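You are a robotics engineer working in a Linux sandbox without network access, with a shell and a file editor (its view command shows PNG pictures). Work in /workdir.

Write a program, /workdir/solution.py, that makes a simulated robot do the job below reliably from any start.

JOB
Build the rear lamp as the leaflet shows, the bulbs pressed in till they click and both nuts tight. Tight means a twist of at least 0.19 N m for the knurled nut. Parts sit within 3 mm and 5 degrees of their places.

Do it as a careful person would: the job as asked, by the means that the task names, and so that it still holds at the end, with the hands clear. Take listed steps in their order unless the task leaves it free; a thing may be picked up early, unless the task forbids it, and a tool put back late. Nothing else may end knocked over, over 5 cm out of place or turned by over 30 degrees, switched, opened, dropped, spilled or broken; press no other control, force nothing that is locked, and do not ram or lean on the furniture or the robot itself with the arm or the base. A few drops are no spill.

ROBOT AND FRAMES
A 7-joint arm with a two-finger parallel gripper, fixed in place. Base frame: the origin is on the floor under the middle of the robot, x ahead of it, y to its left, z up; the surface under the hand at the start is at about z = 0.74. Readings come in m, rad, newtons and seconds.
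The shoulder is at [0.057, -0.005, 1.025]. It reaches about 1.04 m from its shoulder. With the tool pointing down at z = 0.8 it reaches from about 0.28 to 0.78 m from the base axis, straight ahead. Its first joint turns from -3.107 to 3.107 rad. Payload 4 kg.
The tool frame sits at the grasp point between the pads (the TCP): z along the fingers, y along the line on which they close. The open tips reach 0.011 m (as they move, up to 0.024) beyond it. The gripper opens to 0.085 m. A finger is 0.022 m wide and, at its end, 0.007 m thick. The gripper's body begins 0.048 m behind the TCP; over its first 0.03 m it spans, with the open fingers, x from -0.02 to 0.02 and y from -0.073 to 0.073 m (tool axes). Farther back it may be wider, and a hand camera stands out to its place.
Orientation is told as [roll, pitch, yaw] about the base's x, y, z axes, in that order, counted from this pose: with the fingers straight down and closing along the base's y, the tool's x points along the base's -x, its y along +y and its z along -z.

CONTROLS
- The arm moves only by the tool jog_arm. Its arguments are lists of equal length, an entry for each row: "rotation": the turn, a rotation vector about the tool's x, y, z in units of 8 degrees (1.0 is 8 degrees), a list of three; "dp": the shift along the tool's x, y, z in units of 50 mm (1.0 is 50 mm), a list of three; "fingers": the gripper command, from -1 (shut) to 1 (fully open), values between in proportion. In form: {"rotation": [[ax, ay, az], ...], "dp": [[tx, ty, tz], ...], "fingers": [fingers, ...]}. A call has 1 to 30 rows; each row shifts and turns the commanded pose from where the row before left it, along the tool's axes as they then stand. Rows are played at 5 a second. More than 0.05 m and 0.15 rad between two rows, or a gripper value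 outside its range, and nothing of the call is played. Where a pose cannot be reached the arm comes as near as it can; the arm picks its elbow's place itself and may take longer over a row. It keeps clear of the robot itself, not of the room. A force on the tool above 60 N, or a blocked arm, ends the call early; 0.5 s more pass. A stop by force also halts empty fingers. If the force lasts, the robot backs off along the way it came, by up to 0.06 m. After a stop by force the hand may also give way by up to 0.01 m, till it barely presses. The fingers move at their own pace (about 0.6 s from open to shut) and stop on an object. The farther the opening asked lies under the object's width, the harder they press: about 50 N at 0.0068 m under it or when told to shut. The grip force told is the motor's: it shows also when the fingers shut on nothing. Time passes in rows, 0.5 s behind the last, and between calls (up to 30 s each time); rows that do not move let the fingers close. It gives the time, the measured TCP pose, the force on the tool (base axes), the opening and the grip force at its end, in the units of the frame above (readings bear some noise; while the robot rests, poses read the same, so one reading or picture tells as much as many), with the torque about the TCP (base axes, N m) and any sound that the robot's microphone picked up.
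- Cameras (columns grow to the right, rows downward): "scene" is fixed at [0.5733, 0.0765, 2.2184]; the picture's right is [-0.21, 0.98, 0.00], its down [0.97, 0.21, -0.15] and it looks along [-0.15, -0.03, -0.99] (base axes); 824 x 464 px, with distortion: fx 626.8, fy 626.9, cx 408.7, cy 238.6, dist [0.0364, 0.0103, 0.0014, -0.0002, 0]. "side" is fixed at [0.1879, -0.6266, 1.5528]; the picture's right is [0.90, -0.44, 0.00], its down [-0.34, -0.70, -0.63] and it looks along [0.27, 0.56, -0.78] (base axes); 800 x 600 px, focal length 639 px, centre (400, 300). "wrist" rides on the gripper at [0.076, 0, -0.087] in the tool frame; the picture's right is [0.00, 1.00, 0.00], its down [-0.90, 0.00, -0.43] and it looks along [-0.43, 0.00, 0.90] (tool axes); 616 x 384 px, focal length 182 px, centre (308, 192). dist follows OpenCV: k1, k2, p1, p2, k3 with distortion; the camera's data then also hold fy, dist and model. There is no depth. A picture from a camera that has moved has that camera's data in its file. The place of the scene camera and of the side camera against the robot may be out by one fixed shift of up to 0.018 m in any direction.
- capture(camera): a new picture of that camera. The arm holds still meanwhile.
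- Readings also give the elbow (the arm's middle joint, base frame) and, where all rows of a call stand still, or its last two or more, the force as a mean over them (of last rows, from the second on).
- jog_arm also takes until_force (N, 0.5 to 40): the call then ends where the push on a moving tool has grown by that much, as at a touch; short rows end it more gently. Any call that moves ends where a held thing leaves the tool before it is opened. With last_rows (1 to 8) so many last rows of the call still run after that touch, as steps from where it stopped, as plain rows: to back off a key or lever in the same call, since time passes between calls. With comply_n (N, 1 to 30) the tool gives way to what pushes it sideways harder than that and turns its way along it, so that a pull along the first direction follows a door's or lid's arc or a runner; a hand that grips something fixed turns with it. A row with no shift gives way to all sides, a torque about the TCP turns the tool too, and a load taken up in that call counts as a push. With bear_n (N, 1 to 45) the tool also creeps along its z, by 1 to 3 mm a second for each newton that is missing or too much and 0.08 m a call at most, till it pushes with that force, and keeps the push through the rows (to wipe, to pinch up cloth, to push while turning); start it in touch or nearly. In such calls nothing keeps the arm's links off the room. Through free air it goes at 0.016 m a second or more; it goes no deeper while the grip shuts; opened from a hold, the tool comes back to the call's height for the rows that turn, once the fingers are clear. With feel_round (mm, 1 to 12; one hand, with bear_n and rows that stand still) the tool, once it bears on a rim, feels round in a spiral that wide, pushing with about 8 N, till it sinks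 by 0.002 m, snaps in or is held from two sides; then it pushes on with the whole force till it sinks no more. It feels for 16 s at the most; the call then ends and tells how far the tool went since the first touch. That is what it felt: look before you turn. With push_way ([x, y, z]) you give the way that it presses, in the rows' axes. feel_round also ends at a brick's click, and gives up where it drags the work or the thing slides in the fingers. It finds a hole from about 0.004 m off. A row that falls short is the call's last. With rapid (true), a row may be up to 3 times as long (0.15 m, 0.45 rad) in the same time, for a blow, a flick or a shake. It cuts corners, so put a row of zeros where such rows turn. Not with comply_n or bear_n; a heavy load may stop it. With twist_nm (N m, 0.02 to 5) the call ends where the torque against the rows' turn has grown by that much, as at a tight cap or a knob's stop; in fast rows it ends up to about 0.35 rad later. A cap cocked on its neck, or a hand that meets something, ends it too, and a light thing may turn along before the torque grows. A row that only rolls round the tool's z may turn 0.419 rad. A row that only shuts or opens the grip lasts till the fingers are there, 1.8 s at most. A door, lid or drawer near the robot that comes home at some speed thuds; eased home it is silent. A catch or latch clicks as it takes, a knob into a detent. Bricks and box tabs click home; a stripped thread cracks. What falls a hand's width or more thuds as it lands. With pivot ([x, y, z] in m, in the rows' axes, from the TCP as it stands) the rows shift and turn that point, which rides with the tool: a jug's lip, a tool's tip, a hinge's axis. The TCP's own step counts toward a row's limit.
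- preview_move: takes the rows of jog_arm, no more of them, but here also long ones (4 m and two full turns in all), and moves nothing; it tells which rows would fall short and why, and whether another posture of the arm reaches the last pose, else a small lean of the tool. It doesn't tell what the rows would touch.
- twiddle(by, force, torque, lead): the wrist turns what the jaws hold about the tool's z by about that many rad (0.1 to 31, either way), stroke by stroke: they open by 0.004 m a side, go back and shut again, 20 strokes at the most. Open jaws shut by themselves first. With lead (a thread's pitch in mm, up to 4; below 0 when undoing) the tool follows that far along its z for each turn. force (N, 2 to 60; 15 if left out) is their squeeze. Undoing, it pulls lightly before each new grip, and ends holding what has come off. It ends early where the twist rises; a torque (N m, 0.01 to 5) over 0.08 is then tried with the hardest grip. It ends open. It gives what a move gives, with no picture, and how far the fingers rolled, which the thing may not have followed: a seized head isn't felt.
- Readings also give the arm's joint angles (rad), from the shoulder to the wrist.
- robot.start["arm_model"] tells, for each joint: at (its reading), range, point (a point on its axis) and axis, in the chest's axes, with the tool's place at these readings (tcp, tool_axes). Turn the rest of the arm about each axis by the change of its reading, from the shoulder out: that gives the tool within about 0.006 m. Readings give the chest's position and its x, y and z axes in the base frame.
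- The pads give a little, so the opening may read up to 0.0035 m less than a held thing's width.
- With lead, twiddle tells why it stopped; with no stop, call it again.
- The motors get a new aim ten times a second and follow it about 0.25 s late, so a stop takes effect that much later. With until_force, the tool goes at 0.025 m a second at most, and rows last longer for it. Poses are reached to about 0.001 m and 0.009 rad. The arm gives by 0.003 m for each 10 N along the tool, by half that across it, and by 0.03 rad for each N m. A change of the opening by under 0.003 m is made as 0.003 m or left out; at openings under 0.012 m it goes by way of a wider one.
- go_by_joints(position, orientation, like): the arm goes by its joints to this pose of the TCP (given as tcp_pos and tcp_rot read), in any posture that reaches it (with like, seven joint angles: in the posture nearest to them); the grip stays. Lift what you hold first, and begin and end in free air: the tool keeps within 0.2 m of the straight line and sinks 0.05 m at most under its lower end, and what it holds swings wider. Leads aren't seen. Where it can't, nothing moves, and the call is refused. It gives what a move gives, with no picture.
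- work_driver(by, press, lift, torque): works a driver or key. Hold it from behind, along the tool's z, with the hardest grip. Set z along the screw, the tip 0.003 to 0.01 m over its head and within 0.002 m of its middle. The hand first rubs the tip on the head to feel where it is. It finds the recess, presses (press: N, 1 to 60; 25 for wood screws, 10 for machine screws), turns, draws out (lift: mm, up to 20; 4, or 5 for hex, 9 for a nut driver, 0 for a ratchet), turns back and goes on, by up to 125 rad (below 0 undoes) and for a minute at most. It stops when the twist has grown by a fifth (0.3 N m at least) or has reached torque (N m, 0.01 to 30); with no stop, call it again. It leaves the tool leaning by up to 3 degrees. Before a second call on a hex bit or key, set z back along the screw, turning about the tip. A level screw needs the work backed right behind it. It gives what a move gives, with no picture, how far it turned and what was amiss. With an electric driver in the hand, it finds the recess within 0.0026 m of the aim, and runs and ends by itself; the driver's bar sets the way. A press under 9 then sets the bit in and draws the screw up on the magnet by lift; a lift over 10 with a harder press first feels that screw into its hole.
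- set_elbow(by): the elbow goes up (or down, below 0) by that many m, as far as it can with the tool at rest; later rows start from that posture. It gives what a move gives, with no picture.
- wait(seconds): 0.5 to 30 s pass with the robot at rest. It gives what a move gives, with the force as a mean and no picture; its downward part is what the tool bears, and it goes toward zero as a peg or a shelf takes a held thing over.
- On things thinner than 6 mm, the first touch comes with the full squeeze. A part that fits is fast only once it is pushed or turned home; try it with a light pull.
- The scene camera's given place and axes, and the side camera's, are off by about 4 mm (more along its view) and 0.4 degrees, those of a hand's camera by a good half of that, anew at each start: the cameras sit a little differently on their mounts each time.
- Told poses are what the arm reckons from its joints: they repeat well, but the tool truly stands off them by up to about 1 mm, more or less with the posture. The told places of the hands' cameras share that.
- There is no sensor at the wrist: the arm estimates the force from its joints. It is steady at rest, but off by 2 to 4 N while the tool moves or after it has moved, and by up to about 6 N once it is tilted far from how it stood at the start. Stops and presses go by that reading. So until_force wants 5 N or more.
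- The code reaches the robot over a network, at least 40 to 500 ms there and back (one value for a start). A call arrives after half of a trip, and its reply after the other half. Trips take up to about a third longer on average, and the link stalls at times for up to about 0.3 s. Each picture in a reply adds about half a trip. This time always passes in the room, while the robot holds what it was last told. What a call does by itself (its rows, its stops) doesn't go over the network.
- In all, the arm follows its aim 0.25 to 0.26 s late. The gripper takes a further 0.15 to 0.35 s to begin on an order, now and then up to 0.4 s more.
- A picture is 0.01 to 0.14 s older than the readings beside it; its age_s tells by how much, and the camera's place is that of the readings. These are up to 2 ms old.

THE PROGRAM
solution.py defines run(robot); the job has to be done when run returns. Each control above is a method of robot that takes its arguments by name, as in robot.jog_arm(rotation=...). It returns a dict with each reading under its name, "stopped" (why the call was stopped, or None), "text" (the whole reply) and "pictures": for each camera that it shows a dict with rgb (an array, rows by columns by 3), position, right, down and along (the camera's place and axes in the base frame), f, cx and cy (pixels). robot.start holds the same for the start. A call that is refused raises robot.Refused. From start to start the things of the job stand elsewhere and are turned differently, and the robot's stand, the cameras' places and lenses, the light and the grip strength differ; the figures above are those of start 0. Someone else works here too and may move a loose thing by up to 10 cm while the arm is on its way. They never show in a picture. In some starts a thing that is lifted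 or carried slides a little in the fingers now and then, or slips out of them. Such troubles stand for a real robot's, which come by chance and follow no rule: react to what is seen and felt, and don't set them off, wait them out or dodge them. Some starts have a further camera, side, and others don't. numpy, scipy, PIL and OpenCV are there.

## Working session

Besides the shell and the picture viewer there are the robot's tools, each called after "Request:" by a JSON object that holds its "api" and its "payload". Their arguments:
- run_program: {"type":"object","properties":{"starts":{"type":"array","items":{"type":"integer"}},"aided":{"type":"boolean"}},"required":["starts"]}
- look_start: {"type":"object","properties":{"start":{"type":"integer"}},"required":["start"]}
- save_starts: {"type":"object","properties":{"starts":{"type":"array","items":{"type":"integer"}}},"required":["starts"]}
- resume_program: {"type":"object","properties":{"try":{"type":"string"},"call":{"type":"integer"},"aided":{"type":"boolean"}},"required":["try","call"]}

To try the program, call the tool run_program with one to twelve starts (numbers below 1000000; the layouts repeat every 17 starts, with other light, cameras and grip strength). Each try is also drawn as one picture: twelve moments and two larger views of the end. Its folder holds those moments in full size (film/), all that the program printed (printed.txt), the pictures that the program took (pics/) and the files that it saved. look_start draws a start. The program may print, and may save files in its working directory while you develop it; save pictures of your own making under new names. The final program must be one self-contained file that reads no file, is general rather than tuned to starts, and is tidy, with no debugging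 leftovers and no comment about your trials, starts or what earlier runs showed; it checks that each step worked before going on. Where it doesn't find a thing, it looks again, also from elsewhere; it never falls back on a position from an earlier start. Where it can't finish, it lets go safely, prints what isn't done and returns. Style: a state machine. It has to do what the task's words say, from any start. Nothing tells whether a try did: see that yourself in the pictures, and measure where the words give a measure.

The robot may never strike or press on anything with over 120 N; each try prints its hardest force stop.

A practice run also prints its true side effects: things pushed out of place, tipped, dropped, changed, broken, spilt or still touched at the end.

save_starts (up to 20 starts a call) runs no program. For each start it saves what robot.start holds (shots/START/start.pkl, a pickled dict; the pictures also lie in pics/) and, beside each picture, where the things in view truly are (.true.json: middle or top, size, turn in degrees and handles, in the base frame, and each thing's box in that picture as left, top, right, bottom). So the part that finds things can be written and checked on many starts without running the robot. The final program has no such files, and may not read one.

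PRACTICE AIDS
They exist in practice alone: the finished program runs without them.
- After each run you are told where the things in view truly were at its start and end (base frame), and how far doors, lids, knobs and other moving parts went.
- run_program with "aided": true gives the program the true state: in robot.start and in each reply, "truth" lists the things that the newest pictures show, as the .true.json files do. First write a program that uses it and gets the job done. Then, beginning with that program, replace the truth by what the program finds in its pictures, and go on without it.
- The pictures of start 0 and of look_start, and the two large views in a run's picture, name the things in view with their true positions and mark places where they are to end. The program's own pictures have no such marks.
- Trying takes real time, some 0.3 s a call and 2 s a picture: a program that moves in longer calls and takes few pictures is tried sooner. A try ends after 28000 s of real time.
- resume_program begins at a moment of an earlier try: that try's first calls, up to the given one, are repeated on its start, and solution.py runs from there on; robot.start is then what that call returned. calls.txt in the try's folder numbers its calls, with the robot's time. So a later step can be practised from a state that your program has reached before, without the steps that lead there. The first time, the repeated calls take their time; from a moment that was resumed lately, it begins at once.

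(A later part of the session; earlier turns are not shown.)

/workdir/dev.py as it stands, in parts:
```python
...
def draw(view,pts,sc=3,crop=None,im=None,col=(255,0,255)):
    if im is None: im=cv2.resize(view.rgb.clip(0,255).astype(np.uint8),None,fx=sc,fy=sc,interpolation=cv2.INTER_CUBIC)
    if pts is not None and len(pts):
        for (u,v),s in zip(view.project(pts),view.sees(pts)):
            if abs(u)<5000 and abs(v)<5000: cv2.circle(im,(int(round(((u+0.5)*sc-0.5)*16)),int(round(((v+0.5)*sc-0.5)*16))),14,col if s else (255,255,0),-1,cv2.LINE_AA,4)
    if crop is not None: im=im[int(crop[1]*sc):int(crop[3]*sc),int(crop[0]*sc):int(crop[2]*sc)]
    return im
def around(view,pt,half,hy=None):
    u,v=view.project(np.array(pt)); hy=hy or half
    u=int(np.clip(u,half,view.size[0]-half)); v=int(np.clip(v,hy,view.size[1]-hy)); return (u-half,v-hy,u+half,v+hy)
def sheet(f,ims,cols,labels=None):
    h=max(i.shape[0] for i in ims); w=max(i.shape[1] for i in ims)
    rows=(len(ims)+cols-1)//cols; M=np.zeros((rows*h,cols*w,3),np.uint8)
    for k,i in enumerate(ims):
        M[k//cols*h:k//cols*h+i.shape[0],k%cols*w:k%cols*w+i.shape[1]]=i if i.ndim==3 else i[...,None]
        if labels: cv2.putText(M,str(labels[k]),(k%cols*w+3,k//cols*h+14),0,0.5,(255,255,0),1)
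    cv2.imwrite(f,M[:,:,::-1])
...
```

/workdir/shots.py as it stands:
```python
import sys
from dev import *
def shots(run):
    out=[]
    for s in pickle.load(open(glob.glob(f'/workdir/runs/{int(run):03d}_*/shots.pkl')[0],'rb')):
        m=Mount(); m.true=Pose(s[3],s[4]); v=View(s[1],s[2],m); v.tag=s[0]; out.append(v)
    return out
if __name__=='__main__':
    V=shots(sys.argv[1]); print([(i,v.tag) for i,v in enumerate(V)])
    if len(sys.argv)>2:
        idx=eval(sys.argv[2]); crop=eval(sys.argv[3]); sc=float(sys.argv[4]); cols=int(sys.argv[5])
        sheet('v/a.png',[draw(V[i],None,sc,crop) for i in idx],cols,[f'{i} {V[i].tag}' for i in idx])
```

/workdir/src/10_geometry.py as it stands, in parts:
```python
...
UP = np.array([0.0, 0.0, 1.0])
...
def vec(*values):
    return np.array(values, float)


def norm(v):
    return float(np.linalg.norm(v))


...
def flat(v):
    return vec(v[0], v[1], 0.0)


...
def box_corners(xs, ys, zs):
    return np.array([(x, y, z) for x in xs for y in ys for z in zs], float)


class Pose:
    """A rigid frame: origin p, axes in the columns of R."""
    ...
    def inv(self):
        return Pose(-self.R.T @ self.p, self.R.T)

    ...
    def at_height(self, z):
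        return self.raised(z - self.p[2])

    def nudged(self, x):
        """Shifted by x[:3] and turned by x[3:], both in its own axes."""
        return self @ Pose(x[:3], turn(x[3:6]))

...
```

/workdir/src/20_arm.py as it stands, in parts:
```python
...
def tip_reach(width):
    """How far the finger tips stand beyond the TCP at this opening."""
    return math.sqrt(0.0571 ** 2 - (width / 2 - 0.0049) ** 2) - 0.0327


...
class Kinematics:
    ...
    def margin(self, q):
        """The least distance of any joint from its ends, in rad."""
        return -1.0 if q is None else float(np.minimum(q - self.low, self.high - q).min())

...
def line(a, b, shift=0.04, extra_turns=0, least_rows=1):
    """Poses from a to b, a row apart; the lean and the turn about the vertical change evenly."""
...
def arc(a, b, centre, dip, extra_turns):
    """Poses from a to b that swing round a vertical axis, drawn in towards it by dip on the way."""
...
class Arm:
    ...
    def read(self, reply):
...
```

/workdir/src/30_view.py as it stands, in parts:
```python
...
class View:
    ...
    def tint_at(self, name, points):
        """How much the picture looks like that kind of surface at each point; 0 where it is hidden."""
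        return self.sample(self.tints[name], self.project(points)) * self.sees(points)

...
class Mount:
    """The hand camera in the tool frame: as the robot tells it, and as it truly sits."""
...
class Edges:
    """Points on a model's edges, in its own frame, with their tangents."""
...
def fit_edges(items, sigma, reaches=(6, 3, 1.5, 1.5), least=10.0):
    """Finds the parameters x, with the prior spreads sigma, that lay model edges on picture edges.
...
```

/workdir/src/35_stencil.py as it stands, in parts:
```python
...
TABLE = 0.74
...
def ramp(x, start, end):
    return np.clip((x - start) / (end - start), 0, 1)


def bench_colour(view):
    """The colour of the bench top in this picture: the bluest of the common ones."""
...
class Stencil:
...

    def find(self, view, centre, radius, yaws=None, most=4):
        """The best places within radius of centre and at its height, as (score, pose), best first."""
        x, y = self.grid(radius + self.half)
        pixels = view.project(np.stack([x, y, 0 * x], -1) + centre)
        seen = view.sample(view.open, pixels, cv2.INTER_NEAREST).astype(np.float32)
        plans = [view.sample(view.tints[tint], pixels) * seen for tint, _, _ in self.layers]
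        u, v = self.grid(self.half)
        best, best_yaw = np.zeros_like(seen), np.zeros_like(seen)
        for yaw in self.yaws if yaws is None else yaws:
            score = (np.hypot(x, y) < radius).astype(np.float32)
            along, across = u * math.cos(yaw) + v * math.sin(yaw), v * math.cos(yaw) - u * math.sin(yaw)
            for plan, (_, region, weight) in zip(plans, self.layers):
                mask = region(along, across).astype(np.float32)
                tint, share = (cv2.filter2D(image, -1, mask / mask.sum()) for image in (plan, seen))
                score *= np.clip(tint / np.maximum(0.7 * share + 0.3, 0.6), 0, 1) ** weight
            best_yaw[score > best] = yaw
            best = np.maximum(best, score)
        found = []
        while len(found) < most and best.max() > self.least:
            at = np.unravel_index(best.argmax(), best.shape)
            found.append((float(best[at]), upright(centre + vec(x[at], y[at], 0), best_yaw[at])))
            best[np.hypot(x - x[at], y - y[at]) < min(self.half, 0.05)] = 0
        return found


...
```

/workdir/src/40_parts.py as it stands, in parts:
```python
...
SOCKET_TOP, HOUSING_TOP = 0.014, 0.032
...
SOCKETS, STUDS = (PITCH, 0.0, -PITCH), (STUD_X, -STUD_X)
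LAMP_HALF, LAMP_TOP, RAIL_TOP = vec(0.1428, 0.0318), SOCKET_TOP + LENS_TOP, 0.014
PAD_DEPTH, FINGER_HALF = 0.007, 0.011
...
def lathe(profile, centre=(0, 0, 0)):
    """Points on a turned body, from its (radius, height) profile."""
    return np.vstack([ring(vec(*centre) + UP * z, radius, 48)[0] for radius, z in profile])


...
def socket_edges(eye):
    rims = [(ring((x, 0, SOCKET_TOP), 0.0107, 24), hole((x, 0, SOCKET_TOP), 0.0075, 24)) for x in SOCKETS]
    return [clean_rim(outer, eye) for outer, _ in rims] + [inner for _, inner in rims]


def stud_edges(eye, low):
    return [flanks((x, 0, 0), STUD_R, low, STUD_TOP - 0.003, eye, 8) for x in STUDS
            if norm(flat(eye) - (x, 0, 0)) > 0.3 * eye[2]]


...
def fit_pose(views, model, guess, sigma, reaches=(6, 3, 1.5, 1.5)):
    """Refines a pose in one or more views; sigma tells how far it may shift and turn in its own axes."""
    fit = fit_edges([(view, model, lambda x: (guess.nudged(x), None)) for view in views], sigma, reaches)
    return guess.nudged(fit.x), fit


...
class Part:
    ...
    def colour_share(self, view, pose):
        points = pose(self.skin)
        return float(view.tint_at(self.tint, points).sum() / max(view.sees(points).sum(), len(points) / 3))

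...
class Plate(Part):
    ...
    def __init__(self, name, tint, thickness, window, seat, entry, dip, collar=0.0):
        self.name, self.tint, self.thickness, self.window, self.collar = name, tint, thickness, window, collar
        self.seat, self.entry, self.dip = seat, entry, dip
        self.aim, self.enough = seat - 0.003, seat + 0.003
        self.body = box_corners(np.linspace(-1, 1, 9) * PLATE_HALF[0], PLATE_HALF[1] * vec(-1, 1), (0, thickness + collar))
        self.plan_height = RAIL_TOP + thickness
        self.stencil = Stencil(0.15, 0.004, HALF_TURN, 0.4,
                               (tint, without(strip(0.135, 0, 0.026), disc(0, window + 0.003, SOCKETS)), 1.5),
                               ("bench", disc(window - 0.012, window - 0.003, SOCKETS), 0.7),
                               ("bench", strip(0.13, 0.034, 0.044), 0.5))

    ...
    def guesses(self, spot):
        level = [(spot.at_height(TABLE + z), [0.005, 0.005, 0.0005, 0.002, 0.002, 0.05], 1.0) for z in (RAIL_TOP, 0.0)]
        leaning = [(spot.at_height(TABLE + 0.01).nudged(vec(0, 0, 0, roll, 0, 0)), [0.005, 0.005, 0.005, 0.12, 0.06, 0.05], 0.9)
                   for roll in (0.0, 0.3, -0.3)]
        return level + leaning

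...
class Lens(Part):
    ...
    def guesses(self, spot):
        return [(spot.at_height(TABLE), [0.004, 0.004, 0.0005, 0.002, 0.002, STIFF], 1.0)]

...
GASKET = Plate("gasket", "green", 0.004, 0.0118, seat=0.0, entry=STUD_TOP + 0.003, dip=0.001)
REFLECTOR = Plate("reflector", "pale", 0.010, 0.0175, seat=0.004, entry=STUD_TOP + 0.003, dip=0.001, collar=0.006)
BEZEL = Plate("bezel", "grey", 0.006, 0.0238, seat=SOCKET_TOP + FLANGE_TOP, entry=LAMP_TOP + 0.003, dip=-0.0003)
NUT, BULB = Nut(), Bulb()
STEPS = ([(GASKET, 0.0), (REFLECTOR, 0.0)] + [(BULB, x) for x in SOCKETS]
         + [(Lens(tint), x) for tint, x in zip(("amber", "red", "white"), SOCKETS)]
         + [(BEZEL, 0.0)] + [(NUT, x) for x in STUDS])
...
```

```bash
cd /workdir; sed -i 's/("bench", disc(window - 0.012, window - 0.003, SOCKETS), 0.7)/("no " + tint, disc(window - 0.012, window - 0.003, SOCKETS), 0.7)/' src/40_parts.py
cat > src/50_bench.py <<'EOF'
# ---------------------------------------------------------------- the bench and what stands on it

CLUTTER = 0.036
LEAFLET_HALF, LEAFLET_DEPTH, LEAFLET_TOP = 0.21, 0.2, 0.275
LEAFLET_BODY = np.vstack([box_corners((0, LEAFLET_DEPTH), (-LEAFLET_HALF, LEAFLET_HALF), (0,)),
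                          box_corners((0.08, LEAFLET_DEPTH), (-LEAFLET_HALF, LEAFLET_HALF), (LEAFLET_TOP,))])
LAMP_BODY = box_corners(*[(-h, h) for h in LAMP_HALF], (-0.02, SOCKET_TOP))


def finger_points(opening, width):
    """Points on the open fingers, as low as they come while they close to a width; tool frame."""
    y, tip = opening / 2, tip_reach(width)
    finger = box_corners((-0.012, -0.004, 0.004, 0.012), (y + 0.001, y + 0.009), tip - vec(0, 0.01, 0.02, 0.03))
    return np.vstack([finger, finger * (1, -1, 1)])


def hand_points(opening):
    """Points on the hand behind the fingers, its camera and the wrist; tool frame."""
    y, tip = opening / 2, tip_reach(opening)
    knuckle = np.vstack([box_corners((-0.0135, 0, 0.0135), (y, y + 0.021), (tip - 0.036,)),
                         box_corners((-0.0195, 0, 0.0195), (y + 0.016, y + 0.033), (tip - 0.047,)),
                         box_corners((-0.02, 0.02), (0.045, 0.073), (-0.08,))])
    palm = box_corners((-0.03, 0, 0.03), (-0.025, 0, 0.025), (-0.05, -0.08))
    camera = Mount().told(box_corners((-0.023, 0, 0.023), (-0.023, 0, 0.023), (0.002, -0.026)))
    boxes = np.vstack([box_corners((-0.06,), (-0.025, 0, 0.025), (-0.11, -0.15)), box_corners((0.085,), (-0.045, 0, 0.045), (-0.18,))])
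    wrist = lathe([(0.048, -0.13), (0.048, -0.2), (0.055, -0.26), (0.07, -0.32)])[::6]
    return np.vstack([knuckle, knuckle * (1, -1, 1), palm, camera, boxes, wrist])


class Bench:
    """Knows where the lamp and the leaflet stand, and so where the hand may go."""

    def __init__(self):
        self.lamp = None
        self.leaflet = None

    def hulls(self):
        """The bodies that are left out when a loose part is looked for."""
        studs = [self.lamp(NUT.body + (x, 0, NUT.seat)) for x in STUDS]
        sockets = [self.lamp(Lens.body + (x, 0, Lens.seat)) for x in SOCKETS]
        return [self.lamp(LAMP_BODY), *studs, *sockets] + ([self.leaflet(LEAFLET_BODY)] if self.leaflet else [])

    def headroom(self, points, floor, margin):
        """How far the lowest of the points is above the floor, the lamp and the leaflet, each grown by margin."""
        ground = np.full(len(points), floor)
        if self.lamp:
            inside = (abs(self.lamp.inv()(points)[:, :2]) < LAMP_HALF + margin).all(1)
            ground[inside] = self.lamp.p[2] + LAMP_TOP + min(margin, 0.012)
        if self.leaflet:
            x, y, _ = self.leaflet.inv()(points).T
            spare = margin + 0.008
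            inside = (abs(y) < LEAFLET_HALF + spare) & (-spare < x) & (x < LEAFLET_DEPTH + spare)
            ground = np.maximum(ground, inside * (TABLE + np.minimum(3.3 * (x + spare), LEAFLET_TOP + spare)))
        return float((points[:, 2] - ground).min())

    def risk(self, tool, opening, width, views):
        """Infinite if the hand would hit something known; else grows with its low points not seen over bare bench."""
        fingers, hand = tool(finger_points(opening, width)), tool(hand_points(opening))
        if self.headroom(fingers, TABLE - 0.002, 0.003) < 0 or self.headroom(hand, TABLE + 0.008, 0.006) < 0:
            return math.inf
        points = np.vstack([fingers, hand])
        bare = np.max([view.tint_at("bench", points) for view in views], axis=0)
        return 0.6 * float(ramp(bare, 0.5, 0.2) @ ramp(points[:, 2] - TABLE, CLUTTER + 0.004, 0.012))

    def routes(self, start, goal, points, centre):
        """Ways from start to goal that keep the points clear of everything, as low as they can; shortest first."""
        found = []
        for dip in (0.0, 0.1, 0.3):
            for extra_turns in (0, 1, -1):
                way = [start] + arc(start, goal, centre, dip, extra_turns)
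                needs = vec(*(pose.p[2] - min(0, self.headroom(pose(points), TABLE + CLUTTER + 0.012, 0.02)) for pose in way))
                apart = np.maximum(abs(np.subtract.outer(range(len(way)), range(len(way)))) - 1, 0)
                way = [pose.at_height(z) for pose, z in zip(way, (needs - 0.03 * apart).max(1))]
                found.append(line(start, way[0]) + way[1:] + line(way[-1], goal))
        return sorted(found, key=len)


def lamp_edges(done):
    """The model of the lamp with these parts on it, in the housing's frame."""
    plates = [part for part, _ in done if isinstance(part, Plate)]
    if not plates:
        return housing_edges
    top = plates[-1]

    def edges(eye):
        plate = top.edges(eye - UP * top.seat)
        sockets = socket_edges(eye) if top is not BEZEL else []
        return Edges((plate.points + UP * top.seat, plate.tangents), *sockets, *stud_edges(eye, top.seat + top.thickness + 0.003))
    return edges


def fit_held(view, part, held, looseness):
    """Refines where a part sits in the hand; it can slide and swivel between the pads more than across them."""
    pads = Pose(UP * (tip_reach(view.width) - PAD_DEPTH))

    def moved(x):
        return pads.nudged(x) @ pads.inv() @ held

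    sigma = looseness * vec(0.001, 0.0005, 0.0005, 0.004, 0.008, 0.004)
    reaches = (3, 1.5, 1.5) if looseness <= 1 else (8, 5, 3, 1.5, 1.5)
    fit = fit_edges([(view, part.edges, lambda x: (view.tool @ moved(x), None))], sigma, reaches)
    return moved(fit.x), fit


def locate(view, part, near, radius=0.13):
    """The pose of the part that lies nearest to a point in a close picture; None if there is none."""
    spots = part.stencil.find(view, flat(near) + UP * (TABLE + part.plan_height), radius, leniency=0.5)
    found = []
    for _, spot in spots:
        tries = []
        for guess, sigma, trust in part.guesses(spot):
            pose, fit = fit_pose([view], part.edges, guess, sigma)
            if fit.share > 0.5 and fit.count > 20 and part.colour_share(view, pose) > 0.5:
                tries.append((trust * fit.count, pose))
        found += [pose for _, pose in sorted(tries, key=lambda entry: -entry[0])[:1]]
    return min(found, key=lambda pose: norm(flat(pose.p - near)), default=None)


EOF
python3 - <<'EOF'
p='/workdir/src/35_stencil.py'; s=open(p).read()
s=s.replace('yaws=None, most=4):','yaws=None, leniency=1.0):').replace('while len(found) < most and best.max() > self.least:','while len(found) < 4 and best.max() > leniency * self.least:')
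open(p,'w').write(s)
EOF
cat > t13.py <<'EOF'
from dev import *
from shots import shots
import time
L={p.name:p for p,_ in STEPS}
cases=[(6,3,'gasket',(0.5,0.255)),(6,13,'reflector',(0.499,0.361)),(6,13,'bezel',(0.5,0.45)),(6,3,'reflector',(0.5,0.255)),(10,34,'bezel',(0.503,0.481)),(10,34,'reflector',(0.503,0.481)),
 (7,0,'bulb',(0.613,0.122)),(9,0,'bulb',(0.412,-0.112)),(10,0,'bulb',(0.313,-0.045)),(10,3,'bulb',(0.6,0)),(10,4,'bulb',(0.6,0)),(10,5,'bulb',(0.6,0)),(10,13,'amber lens',(0.347,-0.193)),(10,14,'amber lens',(0.347,-0.193)),(10,20,'red lens',(0.375,-0.397)),(10,21,'red lens',(0.375,-0.397)),
 (10,28,'white lens',(0.578,-0.36)),(10,29,'white lens',(0.578,-0.36)),(10,28,'nut',(0.578,-0.3)),(11,0,'nut',(0.616,-0.14)),(11,1,'nut',(0.616,-0.14)),(12,1,'nut',(0.594,-0.25)),(11,0,'white lens',(0.616,-0.14)),(10,13,'bulb',(0.347,-0.193)),(10,13,'nut',(0.4,-0.193))]
ims=[];lab=[]
for r,i,n,c in cases:
    v=shots(r)[i]; part=L[n]; t0=time.time(); c=vec(*c,0)
    spots=part.stencil.find(v,c+UP*(TABLE+part.plan_height),0.13,leniency=0.5); out=[]
    for sc,spot in spots:
        T=[]
        for g,sg,tr in part.guesses(spot):
            P,f=fit_pose([v],part.edges,g,sg); T.append((tr*f.count,f.share,part.colour_share(v,P),P))
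        T.sort(key=lambda t:-t[0]); b=T[0]
        out.append('[%.2f n%d sh%.2f col%.2f %s t%.2f]'%(sc,b[0],b[1],b[2],b[3].p,b[3].tilt))
    P=locate(v,part,c)
    print(r,i,n,'bench',bench_colour(v),' '.join(out),None if P is None else P.p,'%.1fs'%(time.time()-t0))
    ims.append(draw(v,None if P is None else P(part.edges(P.inv()(v.camera.p)).points),1,around(v,c+UP*0.75,170,130))); lab.append(f'{r} {i} {n}')
sheet('v/a.png',ims,5,lab)
EOF
python3 t13.py
```

```text
6 3 gasket bench [104.6309 137.5625 149.1035] [0.78 n154 sh0.98 col1.00 [0.4993 0.2547 0.754 ] t0.00] [0.58 n92 sh0.84 col1.00 [0.4374 0.2567 0.754 ] t0.00] [0.46 n105 sh0.66 col0.67 [0.5613 0.2528 0.7539] t0.00] [0.29 n68 sh0.52 col0.75 [0.6232 0.2508 0.754 ] t0.00] [0.4993 0.2547 0.754 ] 1.1s
6 13 reflector bench [107.4229 137.8164 153.4062] [0.63 n149 sh0.97 col0.95 [0.4987 0.3602 0.7541] t0.00] [0.35 n89 sh0.85 col0.85 [0.4378 0.3499 0.7541] t0.00] [0.34 n107 sh0.70 col0.64 [0.5599 0.3707 0.7541] t0.00] [0.22 n30 sh0.16 col0.61 [0.5313 0.4684 0.754 ] t0.00] [0.4987 0.3602 0.7541] 1.0s
6 13 bezel bench [107.4229 137.8164 153.4062] [0.65 n93 sh0.90 col1.00 [0.5025 0.4796 0.7539] t0.00] [0.35 n35 sh0.24 col0.79 [0.5198 0.4226 0.74  ] t0.00] [0.35 n60 sh0.67 col0.86 [0.5647 0.4812 0.7539] t0.00] [0.31 n71 sh0.56 col1.00 [0.5814 0.3743 0.7582] t0.02] [0.5025 0.4796 0.7539] 1.0s
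6 3 reflector bench [104.6309 137.5625 149.1035] [0.46 n83 sh1.00 col1.00 [0.4984 0.3601 0.754 ] t0.00] [0.26 n59 sh0.66 col0.50 [0.5596 0.3705 0.754 ] t0.00] [0.4984 0.3601 0.754 ] 0.9s
10 34 bezel bench [120.8613 152.1162 169.2969] [0.79 n149 sh0.99 col1.00 [0.5032 0.4804 0.7539] t0.00] [0.34 n90 sh0.85 col0.75 [0.4413 0.4789 0.7539] t0.00] [0.31 n109 sh0.76 col0.58 [0.5652 0.4818 0.7539] t0.00] [0.28 n15 sh0.18 col0.66 [0.513  0.5307 0.749 ] t0.28] [0.5032 0.4804 0.7539] 1.1s
10 34 reflector bench [120.8613 152.1162 169.2969]  None 0.7s
7 0 bulb bench [104.7046 133.6992 149.7822]  None 0.1s
9 0 bulb bench [102.5947 132.082  147.748 ]  None 0.1s
10 0 bulb bench [108.4375 138.0117 153.6484] [0.92 n60 sh0.86 col1.00 [ 0.3314 -0.0407  0.747 ] t1.49] [ 0.3314 -0.0407  0.747 ] 0.2s
10 3 bulb bench [116.     148.1416 165.5928] [0.92 n57 sh0.83 col1.00 [0.6023 0.016  0.7471] t1.49] [0.6023 0.016  0.7471] 0.2s
10 4 bulb bench [144.0806 171.4204 185.4224] [0.92 n60 sh0.88 col0.95 [0.6026 0.015  0.747 ] t1.48] [0.6026 0.015  0.747 ] 0.2s
10 5 bulb bench [152.0049 181.125  195.7969] [0.91 n65 sh0.94 col0.98 [0.6027 0.015  0.7471] t1.49] [0.6027 0.015  0.7471] 0.2s
10 13 amber lens bench [129.7236 159.4688 177.2061] [0.60 n62 sh0.81 col0.78 [ 0.3468 -0.1932  0.7401] t0.00] [ 0.3468 -0.1932  0.7401] 0.1s
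10 14 amber lens bench [116.0625 146.918  164.4141] [0.24 n64 sh0.84 col0.73 [ 0.347  -0.1936  0.7401] t0.00] [ 0.347  -0.1936  0.7401] 0.1s
10 20 red lens bench [123.2695 154.2803 171.8062] [0.73 n40 sh0.53 col0.88 [ 0.3809 -0.4037  0.74  ] t0.00] [ 0.3809 -0.4037  0.74  ] 0.1s
10 21 red lens bench [100.8916 129.0625 144.3604]  None 0.1s
10 28 white lens bench [110.9688 141.4375 156.8496] [1.00 n72 sh0.95 col0.96 [ 0.5781 -0.361   0.7402] t0.00] [ 0.5781 -0.361   0.7402] 0.1s
10 29 white lens bench [115.499  147.0781 163.8184] [0.42 n68 sh0.89 col0.74 [ 0.5778 -0.3608  0.7403] t0.00] [ 0.5778 -0.3608  0.7403] 0.1s
10 28 nut bench [110.9688 141.4375 156.8496] [0.58 n36 sh0.77 col1.00 [ 0.5934 -0.2505  0.74  ] t0.00] [0.25 n23 sh0.38 col1.00 [ 0.591  -0.3729  0.74  ] t0.00] [0.24 n10 sh0.17 col1.00 [ 0.5575 -0.3558  0.74  ] t0.00] [ 0.5934 -0.2505  0.74  ] 0.1s
11 0 nut bench [110.7539 141.4385 157.2705] [1.00 n50 sh0.83 col1.00 [ 0.5943 -0.25    0.74  ] t0.00] [1.00 n47 sh0.78 col1.00 [ 0.6155 -0.1404  0.74  ] t0.00] [ 0.6155 -0.1404  0.74  ] 0.1s
11 1 nut bench [116.3984 149.208  166.4795] [0.97 n50 sh0.83 col1.00 [ 0.5942 -0.25    0.74  ] t0.00] [0.70 n45 sh0.75 col1.00 [ 0.616  -0.1401  0.74  ] t0.00] [ 0.616  -0.1401  0.74  ] 0.1s
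12 1 nut bench [111.2715 140.9321 157.0869] [1.00 n50 sh0.83 col1.00 [ 0.5939 -0.2508  0.74  ] t0.00] [ 0.5939 -0.2508  0.74  ] 0.1s
11 0 white lens bench [110.7539 141.4385 157.2705]  None 0.1s
10 13 bulb bench [129.7236 159.4688 177.2061] [0.26 n27 sh0.39 col1.00 [ 0.3202 -0.1775  0.7469] t1.48] [0.24 n29 sh0.41 col0.63 [ 0.4515 -0.1664  0.747 ] t1.48] [0.23 n23 sh0.33 col0.96 [ 0.3167 -0.1884  0.7468] t1.48] None 0.5s
10 13 nut bench [129.7236 159.4688 177.2061]  None 0.1s
```

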